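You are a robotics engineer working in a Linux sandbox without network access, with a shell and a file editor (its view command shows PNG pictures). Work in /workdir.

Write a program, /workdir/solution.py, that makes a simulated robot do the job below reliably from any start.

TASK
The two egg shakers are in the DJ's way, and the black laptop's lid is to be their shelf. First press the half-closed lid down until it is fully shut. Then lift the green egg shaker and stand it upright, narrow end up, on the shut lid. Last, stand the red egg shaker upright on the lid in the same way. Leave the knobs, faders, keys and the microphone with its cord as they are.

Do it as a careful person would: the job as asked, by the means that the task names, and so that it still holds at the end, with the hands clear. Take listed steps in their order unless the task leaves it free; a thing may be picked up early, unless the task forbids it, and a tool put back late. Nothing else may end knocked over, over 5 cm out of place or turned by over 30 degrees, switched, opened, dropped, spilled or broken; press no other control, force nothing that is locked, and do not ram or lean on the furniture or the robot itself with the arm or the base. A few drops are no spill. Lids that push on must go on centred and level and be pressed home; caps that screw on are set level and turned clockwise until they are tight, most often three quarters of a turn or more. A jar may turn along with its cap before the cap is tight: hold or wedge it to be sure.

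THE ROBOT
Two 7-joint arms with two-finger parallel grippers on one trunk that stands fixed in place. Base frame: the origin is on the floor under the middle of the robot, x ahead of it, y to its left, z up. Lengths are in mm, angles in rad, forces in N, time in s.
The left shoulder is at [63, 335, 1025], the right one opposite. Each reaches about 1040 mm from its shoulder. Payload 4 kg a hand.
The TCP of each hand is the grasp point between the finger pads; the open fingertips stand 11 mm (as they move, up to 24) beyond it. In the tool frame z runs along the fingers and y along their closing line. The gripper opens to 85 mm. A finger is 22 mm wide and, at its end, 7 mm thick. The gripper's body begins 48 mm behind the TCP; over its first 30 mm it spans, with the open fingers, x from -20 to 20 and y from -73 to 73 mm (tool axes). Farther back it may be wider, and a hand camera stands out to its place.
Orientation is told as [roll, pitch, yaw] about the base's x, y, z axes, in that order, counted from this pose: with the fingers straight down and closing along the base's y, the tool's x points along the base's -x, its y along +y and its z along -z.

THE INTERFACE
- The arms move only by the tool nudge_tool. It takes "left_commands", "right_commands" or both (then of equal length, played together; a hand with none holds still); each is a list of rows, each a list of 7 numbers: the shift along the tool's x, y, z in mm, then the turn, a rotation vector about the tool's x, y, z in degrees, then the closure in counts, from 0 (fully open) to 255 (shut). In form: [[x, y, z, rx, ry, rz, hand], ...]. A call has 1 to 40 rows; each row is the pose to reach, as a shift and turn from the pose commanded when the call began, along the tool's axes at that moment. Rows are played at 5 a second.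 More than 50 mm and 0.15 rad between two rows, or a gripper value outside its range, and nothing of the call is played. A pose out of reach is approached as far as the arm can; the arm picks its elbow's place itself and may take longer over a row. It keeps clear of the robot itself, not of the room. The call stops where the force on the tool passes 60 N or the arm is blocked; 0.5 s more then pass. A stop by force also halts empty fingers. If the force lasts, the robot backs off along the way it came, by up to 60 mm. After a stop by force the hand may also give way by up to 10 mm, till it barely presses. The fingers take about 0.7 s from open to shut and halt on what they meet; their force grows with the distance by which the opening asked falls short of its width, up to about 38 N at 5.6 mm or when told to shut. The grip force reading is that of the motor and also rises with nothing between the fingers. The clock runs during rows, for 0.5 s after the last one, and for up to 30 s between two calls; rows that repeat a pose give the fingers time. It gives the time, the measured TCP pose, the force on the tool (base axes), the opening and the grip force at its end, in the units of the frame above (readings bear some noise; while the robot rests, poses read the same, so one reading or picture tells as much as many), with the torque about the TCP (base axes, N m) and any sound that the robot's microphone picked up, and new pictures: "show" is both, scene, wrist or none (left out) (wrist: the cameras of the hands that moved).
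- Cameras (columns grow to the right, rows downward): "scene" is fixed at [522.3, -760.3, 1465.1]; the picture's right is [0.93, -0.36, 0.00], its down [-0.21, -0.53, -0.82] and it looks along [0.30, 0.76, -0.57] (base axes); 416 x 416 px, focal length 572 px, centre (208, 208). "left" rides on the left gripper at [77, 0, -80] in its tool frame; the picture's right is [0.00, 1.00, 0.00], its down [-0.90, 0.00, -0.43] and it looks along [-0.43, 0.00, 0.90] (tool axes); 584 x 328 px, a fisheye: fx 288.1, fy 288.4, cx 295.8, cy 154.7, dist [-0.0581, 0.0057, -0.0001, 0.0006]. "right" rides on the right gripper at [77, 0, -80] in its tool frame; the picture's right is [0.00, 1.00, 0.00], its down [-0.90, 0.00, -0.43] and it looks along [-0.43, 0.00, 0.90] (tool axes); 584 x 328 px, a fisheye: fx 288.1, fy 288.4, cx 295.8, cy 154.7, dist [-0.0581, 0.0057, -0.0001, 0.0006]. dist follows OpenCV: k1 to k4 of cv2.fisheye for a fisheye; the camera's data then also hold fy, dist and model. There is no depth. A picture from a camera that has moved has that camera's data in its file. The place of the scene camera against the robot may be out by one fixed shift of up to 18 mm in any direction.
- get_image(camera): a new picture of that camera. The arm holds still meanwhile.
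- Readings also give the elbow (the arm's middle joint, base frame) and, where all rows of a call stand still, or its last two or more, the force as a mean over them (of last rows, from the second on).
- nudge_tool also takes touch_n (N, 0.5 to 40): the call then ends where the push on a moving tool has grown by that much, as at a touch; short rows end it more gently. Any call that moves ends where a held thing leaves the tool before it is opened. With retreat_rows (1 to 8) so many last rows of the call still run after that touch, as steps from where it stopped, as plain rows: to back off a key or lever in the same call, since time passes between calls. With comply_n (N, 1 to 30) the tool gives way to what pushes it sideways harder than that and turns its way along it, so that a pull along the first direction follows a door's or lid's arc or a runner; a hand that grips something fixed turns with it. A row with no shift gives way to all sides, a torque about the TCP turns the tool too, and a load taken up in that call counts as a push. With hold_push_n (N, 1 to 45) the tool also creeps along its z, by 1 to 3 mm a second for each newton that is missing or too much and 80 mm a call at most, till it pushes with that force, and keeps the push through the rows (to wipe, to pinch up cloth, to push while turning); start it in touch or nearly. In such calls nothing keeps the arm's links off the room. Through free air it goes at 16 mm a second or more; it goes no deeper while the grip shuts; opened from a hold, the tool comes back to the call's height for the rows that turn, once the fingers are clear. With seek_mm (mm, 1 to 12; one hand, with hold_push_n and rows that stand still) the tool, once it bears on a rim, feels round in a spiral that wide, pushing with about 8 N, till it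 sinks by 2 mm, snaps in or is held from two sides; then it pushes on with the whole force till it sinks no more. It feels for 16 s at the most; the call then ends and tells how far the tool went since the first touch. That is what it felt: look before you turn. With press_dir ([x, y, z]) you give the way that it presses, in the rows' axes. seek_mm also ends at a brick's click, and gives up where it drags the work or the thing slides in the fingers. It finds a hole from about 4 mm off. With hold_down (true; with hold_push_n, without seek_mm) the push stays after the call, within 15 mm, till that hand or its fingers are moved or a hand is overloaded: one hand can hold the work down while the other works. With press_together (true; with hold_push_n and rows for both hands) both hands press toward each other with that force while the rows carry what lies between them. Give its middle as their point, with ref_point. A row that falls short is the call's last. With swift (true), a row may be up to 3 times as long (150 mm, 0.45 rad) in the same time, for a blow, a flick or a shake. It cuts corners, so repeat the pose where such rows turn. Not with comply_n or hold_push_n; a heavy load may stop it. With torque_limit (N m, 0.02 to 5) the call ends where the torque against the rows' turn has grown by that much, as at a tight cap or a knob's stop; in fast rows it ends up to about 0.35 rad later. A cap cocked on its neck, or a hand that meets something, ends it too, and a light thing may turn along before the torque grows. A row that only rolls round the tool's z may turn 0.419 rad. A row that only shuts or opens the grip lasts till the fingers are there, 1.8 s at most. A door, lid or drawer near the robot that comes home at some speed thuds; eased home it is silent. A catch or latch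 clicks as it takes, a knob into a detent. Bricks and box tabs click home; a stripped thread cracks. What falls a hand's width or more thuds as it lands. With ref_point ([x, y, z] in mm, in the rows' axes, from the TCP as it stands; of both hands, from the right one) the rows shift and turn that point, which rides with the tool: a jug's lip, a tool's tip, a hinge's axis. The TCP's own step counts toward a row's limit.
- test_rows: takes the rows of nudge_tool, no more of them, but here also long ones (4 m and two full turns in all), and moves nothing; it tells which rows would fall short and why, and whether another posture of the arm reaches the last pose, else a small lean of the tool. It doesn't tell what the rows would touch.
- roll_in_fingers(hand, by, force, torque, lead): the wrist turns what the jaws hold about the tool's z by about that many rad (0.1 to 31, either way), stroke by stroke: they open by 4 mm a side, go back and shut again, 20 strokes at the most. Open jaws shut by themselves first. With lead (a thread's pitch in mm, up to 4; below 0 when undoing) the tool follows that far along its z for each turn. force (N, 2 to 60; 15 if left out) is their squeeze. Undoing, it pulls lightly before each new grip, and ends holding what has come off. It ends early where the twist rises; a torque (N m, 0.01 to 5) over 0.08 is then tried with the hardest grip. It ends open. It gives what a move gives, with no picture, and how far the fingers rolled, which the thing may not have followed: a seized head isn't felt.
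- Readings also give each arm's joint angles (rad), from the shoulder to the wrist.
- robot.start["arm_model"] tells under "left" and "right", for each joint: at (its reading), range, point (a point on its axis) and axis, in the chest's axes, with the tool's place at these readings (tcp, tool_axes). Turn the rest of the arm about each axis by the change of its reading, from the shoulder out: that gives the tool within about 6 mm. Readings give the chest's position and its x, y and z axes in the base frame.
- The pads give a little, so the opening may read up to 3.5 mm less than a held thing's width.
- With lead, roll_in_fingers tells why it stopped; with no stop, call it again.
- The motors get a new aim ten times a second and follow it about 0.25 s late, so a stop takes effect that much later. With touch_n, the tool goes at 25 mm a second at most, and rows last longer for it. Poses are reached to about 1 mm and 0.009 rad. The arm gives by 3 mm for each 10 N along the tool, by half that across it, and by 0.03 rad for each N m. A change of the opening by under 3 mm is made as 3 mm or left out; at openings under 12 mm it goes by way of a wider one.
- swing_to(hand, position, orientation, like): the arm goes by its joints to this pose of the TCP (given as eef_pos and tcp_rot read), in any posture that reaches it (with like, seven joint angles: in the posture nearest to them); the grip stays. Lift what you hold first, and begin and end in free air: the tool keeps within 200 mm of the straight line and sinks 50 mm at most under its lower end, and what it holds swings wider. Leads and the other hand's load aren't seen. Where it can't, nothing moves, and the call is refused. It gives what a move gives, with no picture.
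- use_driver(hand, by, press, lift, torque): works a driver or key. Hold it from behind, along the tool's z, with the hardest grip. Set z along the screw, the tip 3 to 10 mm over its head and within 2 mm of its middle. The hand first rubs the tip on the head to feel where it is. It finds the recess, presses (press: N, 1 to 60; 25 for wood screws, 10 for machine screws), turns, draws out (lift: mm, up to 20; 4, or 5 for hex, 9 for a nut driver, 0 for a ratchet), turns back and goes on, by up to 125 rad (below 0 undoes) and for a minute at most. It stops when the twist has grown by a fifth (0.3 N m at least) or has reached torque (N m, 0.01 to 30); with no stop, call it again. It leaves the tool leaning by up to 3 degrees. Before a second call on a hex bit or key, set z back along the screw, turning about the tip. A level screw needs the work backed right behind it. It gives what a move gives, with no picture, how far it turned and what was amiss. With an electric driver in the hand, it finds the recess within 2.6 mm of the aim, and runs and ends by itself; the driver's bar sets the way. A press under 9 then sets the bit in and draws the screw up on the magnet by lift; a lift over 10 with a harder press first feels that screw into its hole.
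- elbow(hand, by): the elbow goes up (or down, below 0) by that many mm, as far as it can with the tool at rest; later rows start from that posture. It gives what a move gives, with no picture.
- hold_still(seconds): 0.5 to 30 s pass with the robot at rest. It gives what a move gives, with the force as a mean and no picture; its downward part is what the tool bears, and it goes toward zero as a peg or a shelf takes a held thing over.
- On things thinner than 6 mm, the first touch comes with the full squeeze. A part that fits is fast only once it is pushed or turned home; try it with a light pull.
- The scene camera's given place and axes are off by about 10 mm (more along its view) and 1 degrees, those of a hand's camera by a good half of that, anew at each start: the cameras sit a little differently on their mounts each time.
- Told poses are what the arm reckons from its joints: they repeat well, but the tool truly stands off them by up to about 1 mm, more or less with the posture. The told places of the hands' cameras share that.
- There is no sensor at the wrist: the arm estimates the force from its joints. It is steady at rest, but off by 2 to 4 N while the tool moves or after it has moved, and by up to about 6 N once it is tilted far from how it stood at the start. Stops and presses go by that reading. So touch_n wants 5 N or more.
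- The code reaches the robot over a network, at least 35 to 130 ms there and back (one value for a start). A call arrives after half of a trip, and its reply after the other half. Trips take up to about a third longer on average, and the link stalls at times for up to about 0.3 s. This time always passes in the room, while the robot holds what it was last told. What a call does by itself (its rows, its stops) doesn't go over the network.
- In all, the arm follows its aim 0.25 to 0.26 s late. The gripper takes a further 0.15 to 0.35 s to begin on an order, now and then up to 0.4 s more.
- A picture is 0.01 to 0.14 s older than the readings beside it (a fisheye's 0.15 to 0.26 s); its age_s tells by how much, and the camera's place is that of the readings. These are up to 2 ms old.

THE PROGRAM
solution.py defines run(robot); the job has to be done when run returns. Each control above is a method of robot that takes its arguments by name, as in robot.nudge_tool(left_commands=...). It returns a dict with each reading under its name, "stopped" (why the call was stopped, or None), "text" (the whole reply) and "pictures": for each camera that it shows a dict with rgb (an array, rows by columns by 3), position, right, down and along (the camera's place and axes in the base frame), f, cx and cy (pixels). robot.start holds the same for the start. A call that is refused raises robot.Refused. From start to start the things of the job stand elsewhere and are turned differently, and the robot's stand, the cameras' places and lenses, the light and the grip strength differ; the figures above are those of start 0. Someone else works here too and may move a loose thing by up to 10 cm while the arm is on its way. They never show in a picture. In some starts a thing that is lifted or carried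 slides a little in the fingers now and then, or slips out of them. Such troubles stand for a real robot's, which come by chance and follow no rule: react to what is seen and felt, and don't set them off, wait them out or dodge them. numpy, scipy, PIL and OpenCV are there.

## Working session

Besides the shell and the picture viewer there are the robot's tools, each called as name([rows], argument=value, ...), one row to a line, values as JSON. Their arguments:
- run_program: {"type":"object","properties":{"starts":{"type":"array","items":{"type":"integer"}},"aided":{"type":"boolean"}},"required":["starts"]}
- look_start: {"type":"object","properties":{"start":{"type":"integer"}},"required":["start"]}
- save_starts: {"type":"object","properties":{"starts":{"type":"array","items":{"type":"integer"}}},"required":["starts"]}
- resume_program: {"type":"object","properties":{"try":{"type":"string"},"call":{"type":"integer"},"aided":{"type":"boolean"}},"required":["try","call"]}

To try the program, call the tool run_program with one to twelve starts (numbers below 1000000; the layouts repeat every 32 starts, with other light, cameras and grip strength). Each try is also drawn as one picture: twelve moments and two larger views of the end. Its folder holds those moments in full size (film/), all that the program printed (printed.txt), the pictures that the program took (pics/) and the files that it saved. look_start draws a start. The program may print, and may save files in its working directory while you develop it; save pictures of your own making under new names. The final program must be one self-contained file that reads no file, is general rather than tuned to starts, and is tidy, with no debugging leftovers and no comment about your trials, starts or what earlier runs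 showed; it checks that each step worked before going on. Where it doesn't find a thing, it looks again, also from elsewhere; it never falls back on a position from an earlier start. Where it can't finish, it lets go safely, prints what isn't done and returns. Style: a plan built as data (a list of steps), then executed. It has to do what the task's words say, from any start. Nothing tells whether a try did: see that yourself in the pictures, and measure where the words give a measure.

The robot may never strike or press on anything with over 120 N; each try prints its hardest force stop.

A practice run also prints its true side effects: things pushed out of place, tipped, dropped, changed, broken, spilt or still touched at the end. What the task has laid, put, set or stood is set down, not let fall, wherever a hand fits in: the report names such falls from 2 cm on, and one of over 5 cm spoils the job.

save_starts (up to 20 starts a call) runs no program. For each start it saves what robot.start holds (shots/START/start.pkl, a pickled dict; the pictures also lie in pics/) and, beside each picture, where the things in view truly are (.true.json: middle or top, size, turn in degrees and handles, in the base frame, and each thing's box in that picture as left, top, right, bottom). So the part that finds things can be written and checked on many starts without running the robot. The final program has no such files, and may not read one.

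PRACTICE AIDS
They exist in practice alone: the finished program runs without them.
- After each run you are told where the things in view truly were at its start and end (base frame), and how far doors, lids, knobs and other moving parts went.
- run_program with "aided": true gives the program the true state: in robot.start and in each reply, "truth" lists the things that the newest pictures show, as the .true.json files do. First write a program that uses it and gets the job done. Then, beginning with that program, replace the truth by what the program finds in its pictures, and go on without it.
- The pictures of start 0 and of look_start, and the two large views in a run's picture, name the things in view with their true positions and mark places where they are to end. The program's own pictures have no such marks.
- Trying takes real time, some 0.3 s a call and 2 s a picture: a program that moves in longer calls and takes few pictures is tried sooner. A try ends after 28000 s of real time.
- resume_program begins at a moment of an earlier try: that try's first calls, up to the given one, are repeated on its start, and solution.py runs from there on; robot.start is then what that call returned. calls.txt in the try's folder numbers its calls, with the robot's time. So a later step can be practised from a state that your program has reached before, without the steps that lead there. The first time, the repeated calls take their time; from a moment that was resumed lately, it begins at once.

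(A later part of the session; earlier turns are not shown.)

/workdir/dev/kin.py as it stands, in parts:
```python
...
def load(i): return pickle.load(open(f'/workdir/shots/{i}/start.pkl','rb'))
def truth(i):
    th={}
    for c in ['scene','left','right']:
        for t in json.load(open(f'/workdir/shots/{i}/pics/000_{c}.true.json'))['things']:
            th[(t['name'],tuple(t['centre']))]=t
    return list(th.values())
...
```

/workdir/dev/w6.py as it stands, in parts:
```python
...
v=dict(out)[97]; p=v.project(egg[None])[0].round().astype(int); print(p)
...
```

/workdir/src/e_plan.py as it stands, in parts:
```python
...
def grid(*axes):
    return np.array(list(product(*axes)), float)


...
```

View /workdir/runs/027_start157/film.png

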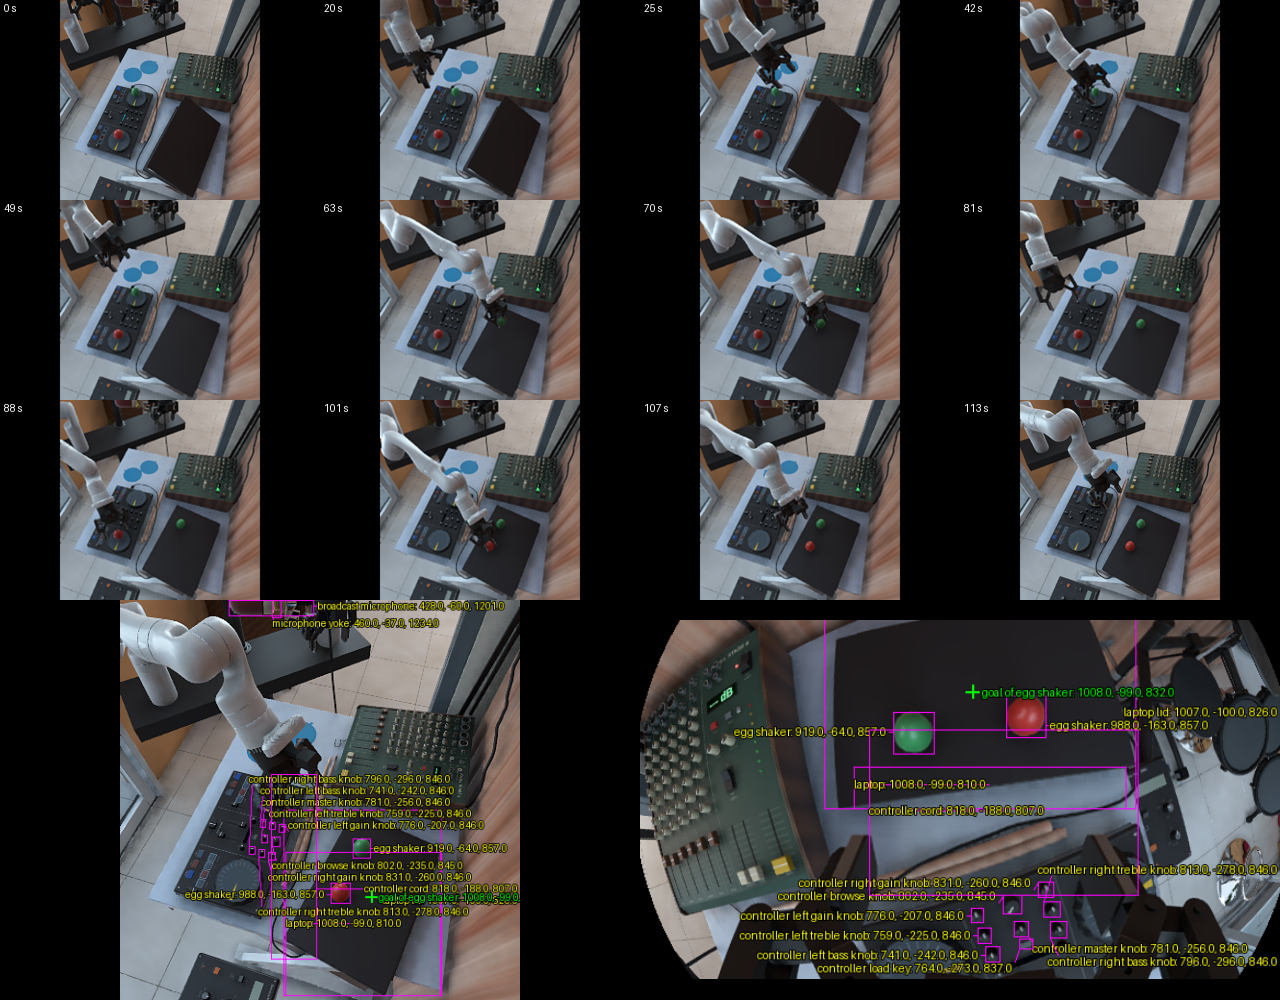

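```bash
cd /workdir && cat src/f_job*
```

```text
# ---------------------------------------------------------------- the steps

SHELF_SPOTS = {"green": -80, "red": 40}


class Job:
    """What is known of the table, and the steps that change it."""

    def __init__(self, robot):
        self.robot, self.arm = robot, Arm(robot)
        self.deck = self.laptop = None
        self.eggs, self.shunned = {}, []

    @property
    def table(self):
        return self.deck.origin[2]

    # ---- getting about and looking

    def travel(self, pose, by_joints=False, **options):
        """Go to a pose in free air: over the top, and by the joints where tool or elbow have far to turn."""
        arm, ends, floor = self.arm, (self.arm.pose, pose), self.table + SAFE_HEIGHT
        far = np.linalg.norm((pose[0] - ends[0][0])[:2]) > 80
        by_way_of = [arm.overhead(end, floor) for end in ends if far and end[0][2] < floor]
        if by_joints or turn_between(ends[0][1], pose[1]) > 1.5 or arm.elbow_strays(*by_way_of, pose):
            lift, high = (arm.overhead(end, self.table + TURNING_HEIGHT) for end in ends)
            stopped = arm.move(lift) or arm.swing(high) or arm.move(pose, **options)
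        else:
            stopped = arm.move(*by_way_of, pose, **options)
        if stopped and SLIPPED not in stopped:
            raise Trouble(f"the arm met something on its way ({stopped})")

    def look(self, target, *vantages):
        """Pictures of a target from those vantages (distance, tilt, veer, roll) that can be reached."""
        self.arm.opening, views = FULLY_OPEN, []
        for vantage in vantages:
            pose = self.arm.vantage(target, self.table + SAFE_HEIGHT + 2, *vantage)
            if pose:
                self.travel(pose, settle=1)
                views.append(self.arm.view())
        return views

    def glimpse_eggs(self):
        """Both eggs roughly, from the first pictures or else with the hand drawn aside and turned."""
        arm, (tcp, axes) = self.arm, self.arm.pose
        scene, hand = (self.robot.start["pictures"][camera] for camera in ("scene", "right"))
        pair = find_pair([View(scene), View(hand, (tcp, axes, arm.gap))], arm.shoulder)
        for shift, veer in (([-60, 0, 30], 0.0), ([-60, -100, 30], 0.5), ([-120, -200, 30], -0.6)):
            if pair is None:
                arm.move((tcp + shift, rolled(attitude(veer, 0.3), np.pi)), settle=1)
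                scene = self.robot.get_image(camera="scene")["pictures"]["scene"]
                pair = find_pair([View(scene), arm.view()], arm.shoulder)
        if pair is None:
            raise Trouble("the egg shakers are not to be seen")
        return pair

    def expect_deck(self, green, red):
        """The controller's rough pose, from the eggs that stand on its two jog wheels."""
        middle = (green.centre + red.centre) / 2 - (WHEEL_HEIGHT + EGG_FOOT) * UP
        across = red.centre - green.centre
        self.deck = Slab(middle, heading_of(across * np.sign(across @ level(self.arm.bearing(middle) - np.pi / 2))))
        self.arm.leftmost = self.arm.bearing(self.deck.point(-WHEEL_OFFSET, 0, 0)) + 0.2

    def find_laptop(self, around):
        """The laptop and its lid's angle, from more and more vantages till the outline fits."""
        views = []
        for vantage in ((420, 0.8, 0.25), (360, 0.7, 0.45), (460, 0.7, 0.1), (330, 0.9, 0.3)):
            views += self.look(around.point(0, 0, LID_TOP + 100 * np.sin(around.angle)), vantage)
            if len(views) >= 2:
                laptop, quality = fit_laptop(views, around, [130, 130, 0.45, 0.5])
                note("laptop", laptop, quality)
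                if quality > 0.18:
                    return laptop
        raise Trouble("the laptop is not to be seen")

    def inspect(self, colour, near):
        """An egg's pose from close pictures taken from different sides, or None."""
        views, best = [], None
        for vantage in ((210, 0.3, 0.0), (210, 0.8, 0.45), (220, 0.5, 0.8), (260, 0.6, 0.1)):
            views += self.look(near, vantage)
            egg = find_egg(views, colour, near, 130)
            if egg and len(egg.seen) >= 2:
                best = egg
                note("inspect", colour, egg.centre, egg.axis, egg.misfit, len(egg.seen))
                if egg.misfit < 0.5:
                    break
        return best

    def search(self, colour, near):
        """Look for an egg where it was last known, then over the lid, the controller and the table."""
        places = [near, self.laptop.point(0, -40, LID_TOP)]
        places += [self.deck.point(*spot, DECK_HEIGHT) for spot in ((0, 40), (-100, 60), (100, 60), (0, -120))]
        for place, vantage in product(places, ((320, 0.5, 0.1), (320, 0.75, 0.5))):
            glimpse = find_egg(self.look(np.r_[place[:2], self.table + 40], vantage), colour, place, 450)
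            egg = glimpse and abs(glimpse.centre[2] - self.table - 50) < 90 and self.inspect(colour, glimpse.centre)
            if egg:
                return egg
        raise Trouble(f"the {colour} egg shaker is not to be seen")

    def locate(self, colour, near):
        return self.inspect(colour, near) or self.search(colour, near)

    # ---- handling an egg

    def close_in(self, colour, transfer):
        """Bring the open fingers round the egg, watching it on the way. Gives whether they got there."""
        arm, egg, (tcp, axes) = self.arm, self.eggs[colour], transfer.pick.pose
        arm.opening, shift = FULLY_OPEN, np.zeros(3)
        for stage, distance in enumerate((70, 45, 45)):
            self.travel(backed_off((tcp + shift, axes), distance), by_joints=stage == 0, settle=1)
            shift = egg_shift(arm.view(), colour, egg)
            note("close_in", distance, shift)
            if shift is None or np.linalg.norm(shift) > 10:
                break
        else:
            arm.opening = transfer.pick.opening
            if arm.move((tcp + shift, axes), step=5, settle=1, touch_n=9) or not arm.is_at((tcp + shift, axes)):
                self.shunned.append(axes)
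            else:
                shift = egg_shift(arm.view(), colour, egg)
                note("close_in", 0, shift)
                if shift is None or np.linalg.norm(shift) < 12:
                    return True
        arm.move(backed_off(arm.pose, 60), step=15)
        return False

    def holding(self):
        """Whether an egg is between the shut fingers; after a stop they first get time to come to rest."""
        if self.arm.reply["stopped"]:
            self.arm.grip(0)
        return self.arm.gap > 25

    def carry(self, planner, transfer):
        """Lift the held egg and bring it above its goal. Gives whether it is still held."""
        arm, above = self.arm, raised(transfer.place.pose, 26)
        path = planner.carry_path(arm.pose, transfer)
        straight = (path and turn_between(arm.pose[1], above[1]) < 1.5
                    and not arm.elbow_strays(*path, above, least=ELBOW_LEAST / 2))
        stopped = arm.move(path[0] if straight else raised(arm.pose, 30), step=15)
        if not stopped and self.holding():
            stopped = arm.move(path[1], above, step=18) if straight else self.travel(above, step=18)
        if stopped and self.holding():
            raise Trouble(f"the egg shaker met something on its way ({stopped})")
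        return self.holding()

    def set_down(self, floor, opening):
        """Lower till the held thing bears, let go and draw back. It stays held if the TCP sinks well under floor."""
        arm = self.arm
        for probe in range(4):
            tcp, axes = arm.pose
            touched = arm.move((np.r_[tcp[:2], floor - 24], axes), step=1.5, touch_n=6)
            note("set_down", arm.pose[0][2] - floor, touched and touched[:60])
            height = arm.pose[0][2]
            if not touched or SLIPPED in touched or height < floor + 3 or (probe > 0 and height > tcp[2] - 2):
                break
        if arm.gap > 10 and not (touched and height > floor - 11):
            return False
        arm.grip(opening)
        arm.move(backed_off(arm.pose, 30), raised(backed_off(arm.pose, 65), 15), step=12)
        return True

    def put_back(self, pose, opening):
        self.arm.move(raised(self.arm.pose, 80), step=15)
        self.travel(raised(pose, 26), step=18)
        if not self.set_down(pose[0][2], opening):
            raise Trouble("nothing bears the egg shaker where it was taken")

    def move_egg(self, colour, planner, transfer):
        """Take an egg and set it down at its goal. Gives whether that was done, and where to look for it."""
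        arm, origin = self.arm, self.eggs[colour].centre
        if not self.close_in(colour, transfer):
            return False, origin
        arm.grip(0)
        note("grip", arm.gap)
        taken_at = arm.pose
        if abs(arm.gap - transfer.hold.width) > 6:
            self.shunned.append(taken_at[1])
            arm.grip(transfer.pick.opening)
            arm.move(backed_off(arm.pose, 60), step=15)
            return False, origin
        if not self.carry(planner, transfer):
            print(f"The {colour} egg shaker slipped out of the fingers; looking for it.")
            arm.move(arm.overhead(arm.pose, self.table + SAFE_HEIGHT))
            return False, np.r_[arm.pose[0][:2], self.table + 50]
        if not self.set_down(transfer.place.pose[0][2], transfer.place.opening):
            print(f"Nothing bears the {colour} egg shaker there; putting it back and looking for the laptop.")
            self.put_back(taken_at, transfer.pick.opening)
            laptop = self.find_laptop(self.laptop)
            self.laptop = Slab(laptop.origin, laptop.yaw)
            return False, origin
        return True, transfer.goal.centre

    def on_shelf(self, egg):
        along, back, height = self.laptop.local(egg.centre)
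        return (egg.upright and abs(along) < LID_WIDTH / 2 - 25 and abs(back) < LID_DEPTH / 2 - 25
                and abs(height - LID_TOP - EGG_FOOT) < 7)

    # ---- the steps

    def survey(self):
        """Turn the hand camera to the front, calibrate it, and find the eggs and the controller."""
        arm, pair = self.arm, self.glimpse_eggs()
        self.expect_deck(*pair)
        bearing = arm.bearing(self.deck.point(WHEEL_OFFSET, 0, 0))
        over_shoulder = np.r_[arm.shoulder[:2], self.table + 295]
        aside, ahead = (over_shoulder + radius * level(bearing - 0.12) for radius in (420, 560))
        if arm.move((aside, arm.pose[1])) or arm.swing(arm.overhead((ahead, attitude(bearing, 0.4)), 0)):
            raise Trouble("the arm met something as it turned")
        middle, views = (pair[0].centre + pair[1].centre) / 2, []
        for vantages in ([(310, 0.7, 0.2), (280, 0.35, 0.1, 0.5), (280, 0.35, 0.1, -0.9), (270, 0.1, 0.4)],
                         [(360, 0.5, 0.4), (240, 0.5, 0.0, -0.5)]):
            views += self.look(middle, *vantages)
            mount = calibrate_mount(views)
            if mount is None:
                continue
            for view in views:
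                view.remount(mount)
            eggs = [find_egg(views, colour, egg.centre, 170, UP) for colour, egg in zip(SHELF_SPOTS, pair)]
            if all(egg and len(egg.seen) >= 2 for egg in eggs):
                arm.mount = refine_mount(views, mount, eggs)
                self.eggs = {colour: fit_egg(egg.seen, egg.centre, UP) for colour, egg in zip(SHELF_SPOTS, eggs)}
                self.expect_deck(*self.eggs.values())
                self.deck, quality = fit_deck(views, self.deck)
                note("survey", mount, arm.mount, [e.centre for e in self.eggs.values()], self.deck, quality)
                if quality > 0.4:
                    return
        raise Trouble("the hand camera does not show the egg shakers and the controller")

    def shut_lid(self):
        """Lead the lid down with the shut fingers till it bears, then see that it stays there."""
        arm = self.arm
        self.laptop = self.find_laptop(Slab(self.deck.point(0, 300, 0), self.deck.yaw, 0.5))
        for _ in range(3):
            laptop = self.laptop
            angles = np.r_[np.arange(laptop.angle + 0.03, 0.07, -0.05), 0.07]
            arc = [laptop.point(*on_lid(-20, 190, angle)) + 8 * UP for angle in angles]
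            arc.insert(0, arc[0] + 45 * UP)
            tools = [attitude(arm.bearing(arc[-1]), tilt) for tilt in np.radians(np.arange(15, 66))]
            axes = next((each for each in tools if arm.reaches(np.array(arc) - 24 * each[:, 2], each).all()), None)
            if axes is None:
                raise Trouble("the lid is out of reach")
            poses = [(tip - finger_reach(0) * axes[:, 2], axes) for tip in arc]
            arm.opening = 0
            self.travel(poses[0])
            arm.move(*poses[1:], step=12, touch_n=15)
            bears = arm.move(raised(arm.pose, -40), step=2, touch_n=10)
            lowest = (arm.pose[0] + hand_shape(0) @ axes.T)[:, 2].min()
            arm.move(backed_off(arm.pose, 15), raised(backed_off(arm.pose, 60), 40))
            note("press", lowest - self.table, bears and bears[:50])
            self.laptop = self.find_laptop(Slab(laptop.origin, laptop.yaw))
            if bears and abs(lowest - self.table - LID_TOP) < 7 and self.laptop.angle < 0.14:
                if np.linalg.norm(self.laptop.origin - laptop.origin) < 20:
                    self.laptop = Slab(laptop.origin, laptop.yaw)
                return
        raise Trouble("the lid does not stay shut")

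    def shelve(self, colour):
        """Move an egg, again from wherever it ends up, till it is seen standing where it was set down."""
        self.shunned = []
        for _ in range(10):
            others = [egg for name, egg in self.eggs.items() if name != colour]
            planner = Planner(self.arm, self.deck, self.laptop, others)
            transfer = planner.plan(self.eggs[colour], SHELF_SPOTS[colour], self.shunned)
            if transfer is None:
                raise Trouble(f"the fingers cannot get at the {colour} egg shaker")
            note("plan", colour, np.degrees(np.arctan2(transfer.hold.axis[0], -transfer.hold.axis[2])), transfer.hold.axis[1], transfer.pick.opening, transfer.goal.centre, transfer.goal.axis, transfer.cost)
            placed, near = self.move_egg(colour, planner, transfer)
            self.eggs[colour] = egg = self.locate(colour, near)
            if placed and self.on_shelf(egg) and np.linalg.norm(egg.centre - near) < 25:
                return
        raise Trouble(f"the {colour} egg shaker would not stand on the lid")

    def finish(self):
        """With the hand clear above the table, see that both eggs stand on the lid; mend what doesn't."""
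        for _ in range(2):
            middle = np.mean([egg.centre for egg in self.eggs.values()], 0)
            views = self.look(middle, (260, 0.85, 0.4), (320, 0.55, 0.2))
            seen = {colour: find_egg(views, colour, egg.centre, 40) for colour, egg in self.eggs.items()}
            doubtful = [colour for colour, egg in seen.items() if not (egg and self.on_shelf(egg))]
            if not doubtful:
                return
            for colour in doubtful:
                self.eggs[colour] = self.locate(colour, self.eggs[colour].centre)
                if not self.on_shelf(self.eggs[colour]):
                    self.shelve(colour)
        raise Trouble("the egg shakers are not seen standing on the lid")

    def let_go(self):
        """Set down whatever is held and draw the hand back."""
        arm = self.arm
        if arm.opening == 0 and arm.gap > 10:
            self.set_down(self.table + 20, arm.gap + 20)
        if self.deck and arm.pose[0][2] < self.table + SAFE_HEIGHT:
            arm.move(backed_off(arm.pose, 70), step=12, touch_n=15)


PLAN = [
    ("find the egg shakers and the controller", Job.survey, ()),
    ("press the laptop's lid shut", Job.shut_lid, ()),
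    ("stand the green egg shaker on the lid", Job.shelve, ("green",)),
    ("stand the red egg shaker on the lid", Job.shelve, ("red",)),
    ("check the shelf with the hand clear", Job.finish, ()),
]


def run(robot):
    job = Job(robot)
    for number, (words, step, arguments) in enumerate(PLAN):
        try:
            step(job, *arguments)
        except (Trouble, robot.Refused, ValueError) as trouble:
            print(f"Stopped: {trouble}.")
            print("Not done: " + "; ".join(words for words, _, _ in PLAN[number:]) + ".")
            with suppress(robot.Refused):
                job.let_go()
            return
        print(f"Done: {words}.")
```

```bash
cd /workdir && cat src/e_plan*; python3 dev/w11.py 027
```

```text
# ---------------------------------------------------------------- ways to hold and move an egg

def grid(*axes):
    return np.array(list(product(*axes)), float)


def hand_shape(gap):
    """Points on the fingers, the gripper's body, the camera and the wrist, in tool axes."""
    tip, inner = finger_reach(gap), gap / 2
    half = np.r_[grid((-11, 0, 11), (inner, inner + 7), (tip, tip - 12, tip - 24)),
                 grid((-14, 14), (inner + 22,), (tip - 38, tip - 50)),
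                 grid((-20, 20), (25, 50, 73), (-48, -78)),
                 grid((55, 78, 100), (8, 25), (-72, -95, -120)),
                 grid((-65,), (10, 30), (-90, -135))]
    ring = 47 * level(np.arange(12) * np.pi / 6)
    return np.concatenate([half, half * [1, -1, 1]] + [ring - back * UP for back in (78, 115, 150, 190, 240, 300)])


@dataclass
class Hold:
    """How an egg sits between the fingers: its centre and axis in tool axes, and its width there."""
    centre: np.ndarray
    axis: np.ndarray
    width: float
    cost: float


def holds(skews, angles):
    """Holds with the egg's axis at these angles (degrees) to the pads' faces and to the fingers."""
    found = []
    for (depth, cost), skew, angle in product(((11, 0.0), (15, 0.5)), np.radians(skews), np.radians(angles)):
        axis = np.array([np.cos(skew) * np.sin(angle), np.sin(skew), -np.cos(skew) * np.cos(angle)])
        centre = np.array([-1, 0, depth]) - EGG_WAIST * np.cos(skew) ** 2 * axis
        width = egg_extent(axis[1]) + egg_extent(-axis[1])
        insecure = 2.5 * np.sin(2 * skew) ** 2 + 1.2 * abs(np.sin(skew)) + 0.5 * max(0.35 - abs(angle), 0)
        found.append(Hold(centre, axis, width, cost + insecure))
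    return found


SQUARE_HOLDS = holds([0], range(10, 75, 5))
OTHER_HOLDS = (holds([0], range(80, 171, 10)) + holds([0, -20, 20, -40, 40], range(-130, -39, 15))
               + holds([-20, 20, -40, 40], range(40, 176, 15)) + holds([-65, 65], range(-150, 151, 60))
               + holds([-90, 90], [90]))


@dataclass
class Reach:
    """A tool pose at an egg, with the opening at which the fingers go in or out there."""
    pose: tuple
    opening: float
    cost: float


@dataclass
class Transfer:
    hold: Hold
    pick: Reach
    place: Reach
    goal: Egg
    cost: float


class Planner:
    """Chooses how to take one egg and where to put it, clear of everything else on the table."""

    def __init__(self, arm, deck, laptop, others):
        self.arm, self.deck, self.laptop, self.others = arm, deck, laptop, others

    def clearance(self, points):
        """How high points stand above what is beneath them."""
        along, back, height = np.moveaxis(self.deck.local(points), -1, 0)
        on_laptop = np.all(abs(self.laptop.local(points)[..., :2]) < [LID_WIDTH / 2 + 4, LID_DEPTH / 2 + 4], -1)
        tops = [top * ((left < along) & (along < right) & (near < back) & (back < far))
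                for left, right, near, far, top in KEEP_OUT]
        tops += [LID_TOP * on_laptop, WHEEL_HEIGHT * (np.hypot(abs(along) - WHEEL_OFFSET, back) < WHEEL_RADIUS + 5)]
        for egg in self.others:
            beside = np.linalg.norm((points - egg.centre)[..., :2], axis=-1) < 38
            tops.append((self.deck.local(egg.centre)[2] + 38) * beside)
        return height - np.max(tops, 0)

    def hand_clearance(self, tcp, axes, gap):
        return self.clearance(tcp[..., None, :] + hand_shape(gap) @ np.swapaxes(axes, -1, -2)).min(-1)

    def reach(self, egg, hold, openings, shunned=(), veer=0.0):
        """The easiest tool pose that has this hold on an egg, at best veering so far to the left, or None."""
        aligned = Rotation.align_vectors([egg.axis], [hold.axis])[0]
        axes = (Rotation.from_rotvec(np.outer(np.radians(np.arange(0, 360, 5)), egg.axis)) * aligned).as_matrix()
        tcp = egg.centre - axes @ hold.centre
        fit = axes[:, 2, 2] < -0.25
        for place in (tcp + 25 * UP, tcp - 60 * axes[..., 2] + 15 * UP):
            fit &= self.arm.reaches(place, axes, FULL_STRETCH)
        if not fit.any():
            return None
        tcp, axes, choices = tcp[fit], axes[fit], []
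        awkward = turn_between(axes, attitude(self.arm.bearing(egg.centre) + veer, 0.4))
        awkward += 1.0 * ~self.arm.reaches(tcp + 25 * UP, axes)
        awkward += sum(2.0 * (turn_between(axes, other) < 0.3) for other in shunned)
        closed = self.hand_clearance(tcp, axes, hold.width)
        for rank, opening in enumerate(openings):
            room = np.minimum(closed, self.hand_clearance(tcp, axes, opening))
            cost = np.where(room > 1, awkward + 0.3 * rank + 0.3 * np.maximum(5 - room, 0), np.inf)
            choices.append(Reach((tcp[cost.argmin()], axes[cost.argmin()]), opening, cost.min()))
        return min((choice for choice in choices if choice.cost < np.inf), key=lambda choice: choice.cost, default=None)

    def transfer(self, egg, goals, choice_of_holds, shunned=()):
        """The easiest way to bring an egg into one of these (pose, cost) goals in one hold, or None."""
        goals = [(goal, cost) for goal, cost in goals
                 if all(np.linalg.norm(goal.centre - other.centre) > 90 for other in self.others)]
        # An egg on the microphone's side is taken from the right, which keeps the wrist away from it.
        veer, choices = np.interp(self.arm.leftmost - self.arm.bearing(egg.centre), [0.25, 0.45], [0.25, 0]), []
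        for hold in choice_of_holds:
            pick = self.reach(egg, hold, (FULLY_OPEN, hold.width + 16), shunned, veer)
            for goal, cost in goals if pick else []:
                place = self.reach(goal, hold, (hold.width + 22, hold.width + 12))
                if place:
                    choices.append(Transfer(hold, pick, place, goal, hold.cost + pick.cost + place.cost + cost))
        choices.sort(key=lambda choice: choice.cost)
        return next((choice for choice in choices[:60]
                     if all(self.arm.posture(end.pose)[1] for end in (choice.pick, choice.place))), None)

    def plan(self, egg, along, shunned):
        """Stand the egg on the lid near a spot; failing that, put it where that can be done next."""
        shelf = [(Egg(self.laptop.point(spot, -50, LID_TOP + EGG_FOOT), UP), abs(spot - along) / 100)
                 for spot in range(-120, 121, 40)]
        wheels = [self.deck.point(side * WHEEL_OFFSET, 0, WHEEL_HEIGHT) for side in (-1, 1)]
        standing = shelf + [(Egg(wheel + EGG_FOOT * UP, UP), 2.0) for wheel in wheels
                            if not (egg.upright and np.linalg.norm(egg.centre - wheel) < 70)]
        direct = self.transfer(egg, standing, SQUARE_HOLDS, shunned)
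        if direct and direct.cost < 6:
            return direct
        stopovers = []
        rests = wheels + [self.laptop.point(-90, -55, LID_TOP)]
        for rest, veer, dip in product(rests, np.radians([-140, -100, -50, 0, 50, 100, 140]), (0.0, 0.4)):
            lying = Egg(rest + 20 * UP, unit(level(self.arm.bearing(rest) + veer) - dip * UP))
            onward = self.transfer(lying, standing[1::2] + standing[-2:], SQUARE_HOLDS[6:13])
            if onward or np.linalg.norm(rest - self.arm.shoulder) < np.linalg.norm(egg.centre - self.arm.shoulder) - 50:
                stopovers.append((lying, onward.cost if onward else 8.0))
        return self.transfer(egg, standing + stopovers, SQUARE_HOLDS + OTHER_HOLDS, shunned)

    def carry_path(self, start, transfer):
        """The lowest straight way from a lift to above the goal that clears everything, or None."""
        around = np.r_[[np.zeros(3)], 26 * level(np.arange(8) * np.pi / 4)]
        for extra in (0, 20, 45, 70):
            ends = raised(start, 30 + extra), raised(transfer.place.pose, 26 + extra)
            tcp, axes = (np.array(part) for part in zip(*through(ends, 10)))
            drop = egg_extent(-(axes @ transfer.hold.axis)[:, 2])
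            undersides = tcp + axes @ transfer.hold.centre - np.outer(drop, UP)
            if (self.clearance(undersides[:, None] + around).min() > 12
                    and self.hand_clearance(tcp, axes, transfer.hold.width).min() > 12):
                return ends
        return None

027_start106 | 92:upper#2sw 116:fore#29nu 116:wrist#25nu 116:wrist#27nu | 86:fore#38nu 87:fore#39nu 90:fore#35nu 96:wrist#34nu
027_start118 | 133:cam#2sw 133:upper#39nu 146:fore#27nu 146:fore#29nu | 33:fore#39nu 42:cam#2sw 46:wrist#24sw 47:fore#38nu
027_start157 | 121:fore#39nu 124:upper#35nu 124:upper#36nu 125:fore#38nu | 14:fore#38nu 14:fore#39nu 32:fore#41nu 32:wrist#24sw
027_start159 | 113:upper#15nu 118:upper#16nu 128:upper#39nu 129:upper#35nu | 27:fore#38nu 30:fore#35nu 30:fore#36nu 30:fore#39nu
027_start82 | 86:upper#40nu 97:upper#15nu 100:upper#16nu 101:upper#42nu | -6:fore#40nu 10:fore#42nu 12:fore#39nu 14:fore#15nu
```

```bash
cd /workdir && cat dev/w10.py; python3 - <<'E'
import json,pickle,cv2,numpy as np
for c in ('left','scene','right'):
    t=json.load(open(f'shots/157/pics/000_{c}.true.json'))
    things = t if isinstance(t,list) else t.get('things',t)
    for x in things:
        if 'mic' in json.dumps(x) or 'boom' in json.dumps(x): print(c,x)
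ims=[cv2.imread(f'shots/157/pics/000_{c}.png') for c in ('left','right','scene')]
sc=cv2.resize(ims[2][:140,60:400],None,fx=3.4,fy=3.4,interpolation=cv2.INTER_CUBIC)
top=np.hstack(ims[:2])
sc=np.pad(sc,((0,0),(0,top.shape[1]-sc.shape[1]),(0,0)))
cv2.imwrite('/tmp/v157.png',np.vstack([top,sc]))
s=pickle.load(open('shots/157/start.pkl','rb'))
print({k:v for k,v in s.items() if k.startswith('left')})
E
```

```text
import sys,os,numpy as np
sys.path.insert(0,'/workdir/dev'); import kin
np.set_printoptions(precision=0,suppress=True,linewidth=200)
S=sorted(int(x) for x in os.listdir('/workdir/shots')); D={}
for n in S:
    s=kin.load(n); T=kin.truth(n); g=lambda nm:next((np.array(t['centre']) for t in T if t['name']==nm),None)
    D[n]=(g('broadcast microphone'),g('microphone yoke'),np.array(s['left_eef_pos']),np.array(s['right_eef_pos']),g('left jog wheel'))
for l in range(32):
    ns=[n for n in S if n%32==l]
    mics=[(n,D[n][0]) for n in ns if D[n][0] is not None]; yk=[(n,D[n][1]) for n in ns if D[n][1] is not None]
    odd=[(n,m,D[n][2],D[n][3]) for n,m in mics if min(abs(m[0]-x) for x in (372,407,443))>2 or min(abs(m[1]-y) for y in (25,-11,-46,-81,60))>2 or abs(m[2]-1203)>2]
    if odd: print('layout',l,odd)
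print('seen',sum(D[n][0] is not None for n in S),'of',len(S)); print(sorted({tuple(np.round(D[n][0])) for n in S if D[n][0] is not None}))
L=np.array([D[n][2] for n in S]); R=np.array([D[n][3] for n in S]); print('left',L.min(0),L.max(0),'right',R.min(0),R.max(0))
print('left y<120:',[(n,D[n][2],D[n][0]) for n in S if D[n][2][1]<120]); print('right y>-200:',[(n,D[n][3],D[n][0]) for n in S if D[n][3][1]>-200])
left {'name': 'broadcast microphone', 'centre': [427.0, -59.0, 1203.0], 'handles': [[417.0, -83.0, 1206.0]], 'moves': 'turns', 'axis': [-0.93, 0.37, 0.0], 'pivot': [439.0, -28.0, 1198.0], 'now': -0.1, 'shut_open': [-40.0, 30.0]}
left {'name': 'microphone yoke', 'centre': [458.0, -35.0, 1234.0], 'handles': [[439.0, -28.0, 1259.0]], 'moves': 'turns', 'axis': [0.0, 0.0, 1.0], 'pivot': [439.0, -28.0, 1306.0], 'now': -1.0, 'shut_open': [-60.0, 60.0]}
scene {'name': 'broadcast microphone', 'centre': [427.0, -59.0, 1203.0], 'handles': [[417.0, -83.0, 1206.0]], 'moves': 'turns', 'axis': [-0.93, 0.37, 0.0], 'pivot': [439.0, -28.0, 1198.0], 'now': -0.1, 'shut_open': [-40.0, 30.0], 'box': [114, 0, 201, 15]}
scene {'name': 'microphone yoke', 'centre': [458.0, -35.0, 1234.0], 'handles': [[439.0, -28.0, 1259.0]], 'moves': 'turns', 'axis': [0.0, 0.0, 1.0], 'pivot': [439.0, -28.0, 1306.0], 'now': -1.0, 'shut_open': [-60.0, 60.0], 'box': [158, 0, 167, 17]}
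right {'name': 'broadcast microphone', 'centre': [427.0, -59.0, 1203.0], 'handles': [[417.0, -83.0, 1206.0]], 'moves': 'turns', 'axis': [-0.93, 0.37, 0.0], 'pivot': [439.0, -28.0, 1198.0], 'now': -0.1, 'shut_open': [-40.0, 30.0], 'box': [491, 214, 598, 370]}
right {'name': 'microphone yoke', 'centre': [458.0, -35.0, 1234.0], 'handles': [[439.0, -28.0, 1259.0]], 'moves': 'turns', 'axis': [0.0, 0.0, 1.0], 'pivot': [439.0, -28.0, 1306.0], 'now': -1.0, 'shut_open': [-60.0, 60.0], 'box': [543, 316, 571, 352]}
{'left_eef_pos': [447.7, 107.0, 1053.3], 'left_tcp_rot': [-0.002, -0.002, 0.002], 'left_contact_force': [-0.2, 0.3, 0.5], 'left_moment': [-0.04, -0.04, 0.0], 'left_finger_gap': 85.3, 'left_grasp_force': 0.1, 'left_joint angles': [0.171, 0.382, -0.518, 1.414, 0.188, 1.393, 2.449], 'left_elbow': [213.1, 309.8, 1416.2]}
```

View /tmp/v157.png

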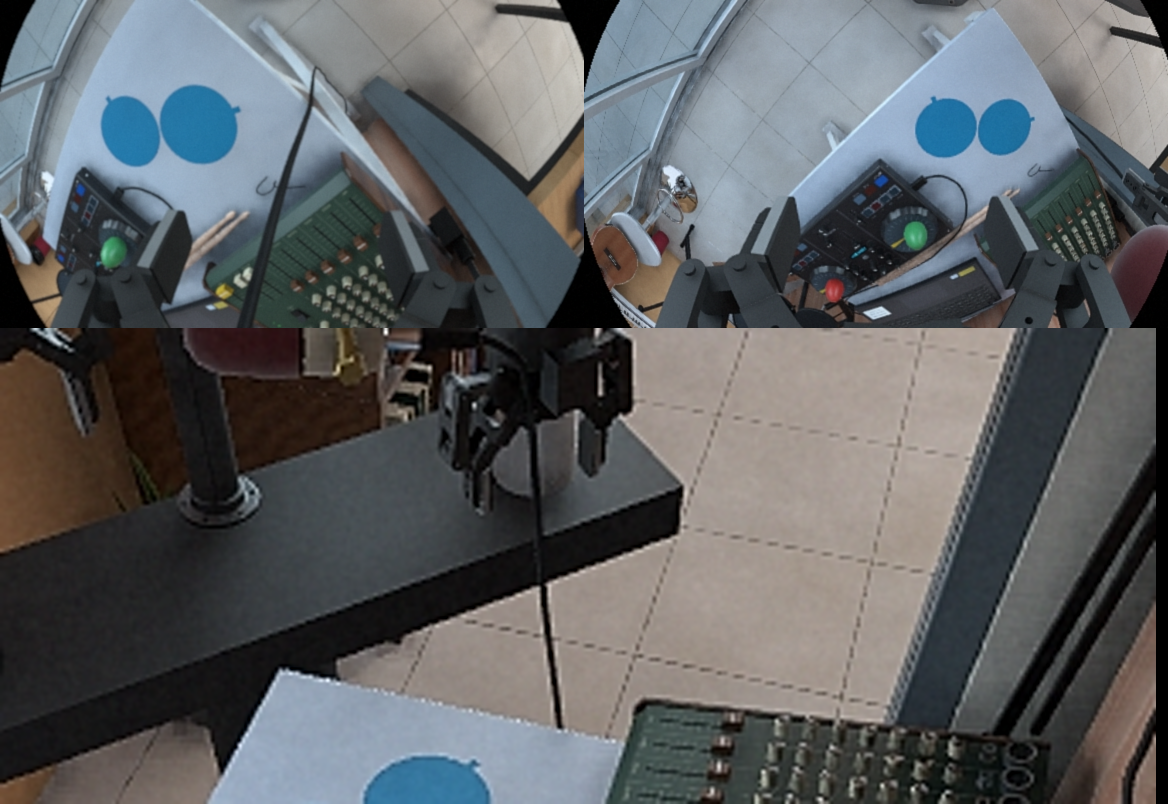

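```bash
cd /workdir && python3 - <<'E'
import sys,os,numpy as np
sys.path.insert(0,'/workdir/dev'); import kin
np.set_printoptions(precision=0,suppress=True,linewidth=200)
S=sorted(int(x) for x in os.listdir('/workdir/shots')); print(len(S))
rows=[]
for n in S:
    s=kin.load(n); T=kin.truth(n); g=lambda nm:next((np.array(t['centre']) for t in T if t['name']==nm),None)
    rows.append((n,np.array(s['left_eef_pos']),np.array(s['left_elbow']),g('broadcast microphone'),g('left jog wheel'),np.array(s['left_contact_force']),np.array(s['left_tcp_rot'])))
rows.sort(key=lambda r:r[1][1])
for r in rows[:45]: print(r[0],r[0]%32,r[1],r[2],'mic',r[3],'whl',r[4],np.round(r[5],1).tolist())
print(np.abs(np.array([r[6] for r in rows])).max(0).tolist())
names=set()
for n in S:
    for t in kin.truth(n): names.add(t['name'])
print([x for x in names if 'controller' not in x and 'key' not in x])
E
```

```text
93
138 10 [ 369.  -72. 1134.] [ 163.  161. 1396.] mic [ 305. -271. 1203.] whl [ 402. -566.  844.] [0.0, 0.0, 0.0]
106 10 [ 372.  -58. 1145.] [ 162.  171. 1401.] mic [ 305. -271. 1203.] whl [ 402. -566.  844.] [0.0, 0.0, 0.0]
10 10 [ 376.  -24. 1123.] [ 179.  222. 1414.] mic [ 305. -271. 1203.] whl [ 402. -566.  844.] [0.0, 0.0, 0.0]
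156 28 [ 374.   36. 1052.] [ 191.  284. 1422.] mic [ 407.  -46. 1203.] whl None [0.0, 0.0, 0.0]
82 18 [ 374.   40. 1053.] [ 170.  270. 1427.] mic None whl None [0.0, 0.0, 0.0]
132 4 [ 374.   40. 1052.] [ 157.  257. 1428.] mic [ 407.  -46. 1203.] whl None [0.0, 0.0, 0.0]
140 12 [ 374.   43. 1052.] [ 155.  258. 1428.] mic [ 407.  -46. 1203.] whl None [0.0, 0.0, 0.0]
159 31 [ 373.   48. 1093.] [ 148.  266. 1431.] mic [ 422. -109. 1203.] whl None [0.0, 0.0, 0.0]
153 25 [ 541.   49. 1120.] [ 291.  227. 1361.] mic None whl None [0.0, 0.0, 0.0]
108 12 [ 373.   51. 1182.] [ 143.  256. 1431.] mic [ 407.  -46. 1203.] whl None [0.0, 0.0, 0.0]
143 15 [ 372.   53. 1182.] [ 143.  260. 1431.] mic [ 372.  -81. 1203.] whl None [0.0, 0.0, 0.0]
125 29 [ 372.   53. 1183.] [ 142.  259. 1431.] mic [ 407.  -46. 1203.] whl None [0.0, 0.0, 0.0]
12 12 [ 372.   60. 1130.] [ 137.  269. 1434.] mic [ 407.  -46. 1203.] whl None [0.0, 0.0, 0.0]
29 29 [ 371.   61. 1183.] [ 170.  294. 1430.] mic [ 407.  -46. 1203.] whl None [0.0, 0.0, 0.0]
110 14 [ 540.   62. 1100.] [ 280.  233. 1370.] mic [ 372.  -81. 1203.] whl None [0.0, 0.0, 0.0]
9 9 [ 540.   63. 1177.] [ 307.  223. 1348.] mic [ 372.  -11. 1203.] whl None [0.0, 0.0, 0.0]
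120 24 [ 540.   63. 1126.] [ 285.  234. 1367.] mic None whl None [0.0, 0.0, 0.0]
151 23 [ 371.   64. 1261.] [ 163.  250. 1425.] mic [ 407.   25. 1203.] whl None [0.0, 0.0, 0.0]
101 5 [ 370.   66. 1162.] [ 134.  270. 1435.] mic [ 443.  -11. 1203.] whl None [0.0, 0.0, 0.0]
100 4 [ 371.   66. 1183.] [ 144.  276. 1434.] mic [ 407.  -46. 1203.] whl None [0.0, 0.0, 0.0]
111 15 [ 370.   69. 1183.] [ 136.  272. 1435.] mic [ 372.  -81. 1203.] whl None [0.0, 0.0, 0.0]
20 20 [ 370.   69. 1262.] [ 163.  256. 1426.] mic [ 407.   25. 1203.] whl None [0.0, 0.0, 0.0]
154 26 [ 538.   69. 1178.] [ 302.  228. 1353.] mic [ 372.  -11. 1203.] whl None [0.0, 0.0, 0.0]
21 21 [ 370.   70. 1157.] [ 131.  271. 1435.] mic [ 443.  -11. 1203.] whl None [0.0, 0.0, 0.0]
128 0 [ 539.   70. 1182.] [ 297.  216. 1353.] mic [ 372.  -11. 1203.] whl None [0.0, 0.0, 0.0]
5 5 [ 369.   71. 1182.] [ 135.  272. 1435.] mic [ 443.  -11. 1203.] whl None [0.0, 0.0, 0.0]
28 28 [ 369.   71. 1182.] [ 140.  279. 1435.] mic [ 407.  -46. 1203.] whl None [0.0, 0.0, 0.0]
129 1 [ 368.   75. 1262.] [ 157.  257. 1428.] mic [ 407.   25. 1203.] whl None [0.0, 0.0, 0.0]
19 19 [ 538.   75. 1120.] [ 285.  252. 1372.] mic None whl None [0.0, 0.0, 0.0]
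127 31 [ 368.   79. 1136.] [ 130.  284. 1437.] mic [ 372.  -81. 1203.] whl None [0.0, 0.0, 0.0]
25 25 [ 368.   79. 1137.] [ 129.  283. 1437.] mic [ 407.  -46. 1203.] whl None [0.0, 0.0, 0.0]
117 21 [ 368.   79. 1182.] [ 134.  282. 1436.] mic [ 443.  -11. 1203.] whl [ 720. -151.  844.] [0.0, 0.0, 0.0]
124 28 [ 368.   79. 1166.] [ 124.  274. 1437.] mic [ 407.  -46. 1203.] whl None [0.0, 0.0, 0.0]
121 25 [ 368.   79. 1149.] [ 127.  281. 1437.] mic [ 407.  -46. 1203.] whl None [0.0, 0.0, 0.0]
11 11 [ 367.   80. 1263.] [ 151.  258. 1429.] mic [ 407.   25. 1203.] whl None [0.0, 0.0, 0.0]
123 27 [ 367.   82. 1182.] [ 146.  298. 1436.] mic [ 443.  -11. 1203.] whl None [0.0, 0.0, 0.0]
4 4 [ 367.   82. 1182.] [ 134.  288. 1437.] mic [ 407.  -46. 1203.] whl [ 684. -186.  844.] [0.0, 0.0, 0.0]
142 14 [ 367.   83. 1164.] [ 129.  286. 1438.] mic [ 372.  -81. 1203.] whl None [0.0, 0.0, 0.0]
155 27 [ 366.   84. 1162.] [ 131.  290. 1438.] mic [ 443.  -11. 1203.] whl None [0.0, 0.0, 0.0]
1 1 [ 367.   84. 1262.] [ 154.  268. 1430.] mic [ 407.   25. 1203.] whl None [0.0, 0.0, 0.0]
114 18 [ 366.   85. 1136.] [ 128.  290. 1438.] mic [ 372.  -81. 1203.] whl None [0.0, 0.0, 0.0]
126 30 [ 536.   87. 1093.] [ 269.  252. 1382.] mic [ 372.  -11. 1203.] whl None [0.0, 0.0, 0.0]
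149 21 [ 366.   88. 1182.] [ 132.  290. 1437.] mic [ 443.  -11. 1203.] whl None [0.0, 0.0, 0.0]
13 13 [ 537.   88. 1116.] [ 278.  263. 1378.] mic None whl None [0.0, 0.0, 0.0]
133 5 [ 365.   91. 1174.] [ 139.  304. 1437.] mic [ 443.  -11. 1203.] whl None [0.0, 0.0, 0.0]
[0.005, 0.005, 0.005]
['broadcast microphone', 'microphone yoke', 'mixer channel one gain knob', 'mixer channel two echo knob', 'mixer channel one fader', 'left jog wheel', 'mixer channel two mid knob', 'mixer channel six fader', 'mixer channel three pan knob', 'jog wheel cover', 'twist tie', 'mixer channel one treble knob', 'mixer channel two bass knob', 'mixer channel four fader', 'mixer channel one pan knob', 'mixer channel five fader', 'mixer main fader', 'mixer channel one echo knob', 'laptop', 'mixer channel one mid knob', 'mixer echo return fader', 'egg shaker', 'mixer channel four pan knob', 'laptop lid', 'mixer channel two monitor knob', 'mixer channel two pan knob', 'mixer monitor fader', 'mixer channel three fader', 'mixer channel one monitor knob', 'mixer channel two fader', 'mixer channel five pan knob', 'mixer channel six pan knob', 'microphone boom arm', 'mixer channel one bass knob']
```

```bash
cd /workdir && python3 - <<'E'
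import sys,os,numpy as np,cv2
sys.path.insert(0,'/workdir/dev'); import kin
np.set_printoptions(precision=0,suppress=True,linewidth=200)
S=sorted(int(x) for x in os.listdir('/workdir/shots'))
rows=[]
mics={}
for n in S:
    T=kin.truth(n); m=next((np.array(t['centre']) for t in T if t['name']=='broadcast microphone'),None)
    if m is not None and n not in (157,159): mics[n%32]=m
print(sorted((k,v.tolist()) for k,v in mics.items()))
for n in S:
    s=kin.load(n); p=np.array(s['left_eef_pos']); m=mics.get(n%32)
    if m is None: continue
    rows.append((n,p,p-m))
import matplotlib; matplotlib.use('Agg'); import matplotlib.pyplot as plt
fig,ax=plt.subplots(1,2,figsize=(14,7))
for n,p,d in rows:
    ax[0].scatter(d[0],d[1],c=[p[2]],vmin=1050,vmax=1270); ax[0].text(d[0],d[1],str(n),fontsize=7)
    ax[1].scatter(p[0],p[1],c=[p[2]],vmin=1050,vmax=1270); ax[1].text(p[0],p[1],str(n),fontsize=7)
ax[0].plot([0,12,32],[0,31,23],'r.-'); ax[0].plot([114],[170],'rx'); ax[0].set_aspect('equal'); ax[1].set_aspect('equal'); ax[0].grid(); ax[1].grid()
plt.tight_layout(); plt.savefig('/tmp/left.png',dpi=85)
for n in S:
    for t in kin.truth(n):
        if t['name']=='microphone boom arm': print(n,t, mics.get(n%32)); break
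E
```

```text
[(0, [372.0, -11.0, 1203.0]), (1, [407.0, 25.0, 1203.0]), (3, [372.0, -11.0, 1203.0]), (4, [407.0, -46.0, 1203.0]), (5, [443.0, -11.0, 1203.0]), (6, [443.0, -11.0, 1203.0]), (7, [372.0, -11.0, 1203.0]), (9, [372.0, -11.0, 1203.0]), (10, [305.0, -271.0, 1203.0]), (11, [407.0, 25.0, 1203.0]), (12, [407.0, -46.0, 1203.0]), (13, [372.0, -11.0, 1203.0]), (14, [372.0, -81.0, 1203.0]), (15, [372.0, -81.0, 1203.0]), (16, [372.0, -11.0, 1203.0]), (17, [372.0, -11.0, 1203.0]), (18, [372.0, -81.0, 1203.0]), (19, [372.0, -11.0, 1203.0]), (20, [407.0, 25.0, 1203.0]), (21, [443.0, -11.0, 1203.0]), (22, [372.0, -11.0, 1203.0]), (23, [407.0, 25.0, 1203.0]), (24, [372.0, -11.0, 1203.0]), (25, [407.0, -46.0, 1203.0]), (26, [372.0, -11.0, 1203.0]), (27, [443.0, -11.0, 1203.0]), (28, [407.0, -46.0, 1203.0]), (29, [407.0, -46.0, 1203.0]), (30, [372.0, -11.0, 1203.0]), (31, [372.0, -81.0, 1203.0])]Traceback (most recent call last):
  File "<stdin>", line 15, in <module>
ModuleNotFoundError: No module named 'matplotlib'
```

View /tmp/left.png

```text
The path /tmp/left.png does not exist. Please provide a valid path.
```

```bash
cd /workdir && cat > dev/w12.py <<'E'
import sys,os,numpy as np,cv2
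sys.path.insert(0,'/workdir/dev'); import kin
np.set_printoptions(precision=0,suppress=True,linewidth=200)
S=sorted(int(x) for x in os.listdir('/workdir/shots'))
rows=[];mics={}
for n in S:
    T=kin.truth(n); m=next((np.array(t['centre']) for t in T if t['name']=='broadcast microphone'),None)
    if m is not None and n not in (157,159): mics[n%32]=m
for n in S:
    s=kin.load(n); p=np.array(s['left_eef_pos']); m=mics.get(n%32)
    if m is None: continue
    rows.append((n,p,p-m))
im=np.full((800,1300,3),255,np.uint8)
f=lambda d:(int(330-1.6*d[1]+350),int(450-1.6*d[0]))
f=lambda d:(int(900-1.8*d[1]),int(480-1.8*d[0]))
for g in range(-400,500,100):
    cv2.line(im,f((g,-300)),f((g,500)),(220,220,220)); cv2.line(im,f((-300,g)),f((400,g)),(220,220,220))
for n,p,d in rows:
    k=np.clip((p[2]-1050)/210,0,1); col=(int(255*(1-k)),0,int(255*k))
    cv2.circle(im,f(d),4,col,-1); cv2.putText(im,str(n),(f(d)[0]+4,f(d)[1]),0,0.4,col)
for q in ((0,0),(12,31),(32,23),(114,170)): cv2.circle(im,f(q),7,(0,160,0),2)
cv2.imwrite('/tmp/left.png',im)
for n in S:
    for t in kin.truth(n):
        if t['name']=='microphone boom arm': print(n,t, mics.get(n%32)); break
E
python3 dev/w12.py | head -5
```

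```text
1 {'name': 'microphone boom arm', 'centre': [521.0, 195.0, 1334.0], 'handles': [[509.0, 177.0, 1349.0]], 'moves': 'turns', 'axis': [0.0, 0.0, 1.0], 'pivot': [742.0, 499.0, 1395.0], 'now': -0.0, 'shut_open': [-22.0, 25.0]} [ 407.   25. 1203.]
2 {'name': 'microphone boom arm', 'centre': [486.0, 159.0, 1334.0], 'handles': [[473.0, 142.0, 1349.0]], 'moves': 'turns', 'axis': [0.0, 0.0, 1.0], 'pivot': [707.0, 464.0, 1395.0], 'now': -0.0, 'shut_open': [-22.0, 25.0]} None
11 {'name': 'microphone boom arm', 'centre': [521.0, 195.0, 1334.0], 'handles': [[509.0, 177.0, 1349.0]], 'moves': 'turns', 'axis': [0.0, 0.0, 1.0], 'pivot': [742.0, 499.0, 1395.0], 'now': -0.0, 'shut_open': [-22.0, 25.0]} [ 407.   25. 1203.]
17 {'name': 'microphone boom arm', 'centre': [486.0, 159.0, 1334.0], 'handles': [[473.0, 142.0, 1349.0]], 'moves': 'turns', 'axis': [0.0, 0.0, 1.0], 'pivot': [707.0, 464.0, 1395.0], 'now': -0.0, 'shut_open': [-22.0, 25.0]} [ 372.  -11. 1203.]
18 {'name': 'microphone boom arm', 'centre': [486.0, 89.0, 1334.0], 'handles': [[473.0, 71.0, 1349.0]], 'moves': 'turns', 'axis': [0.0, 0.0, 1.0], 'pivot': [707.0, 393.0, 1395.0], 'now': -0.0, 'shut_open': [-22.0, 25.0]} [ 372.  -81. 1203.]Exception ignored on flushing sys.stdout:
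BrokenPipeError: [Errno 32] Broken pipe
```

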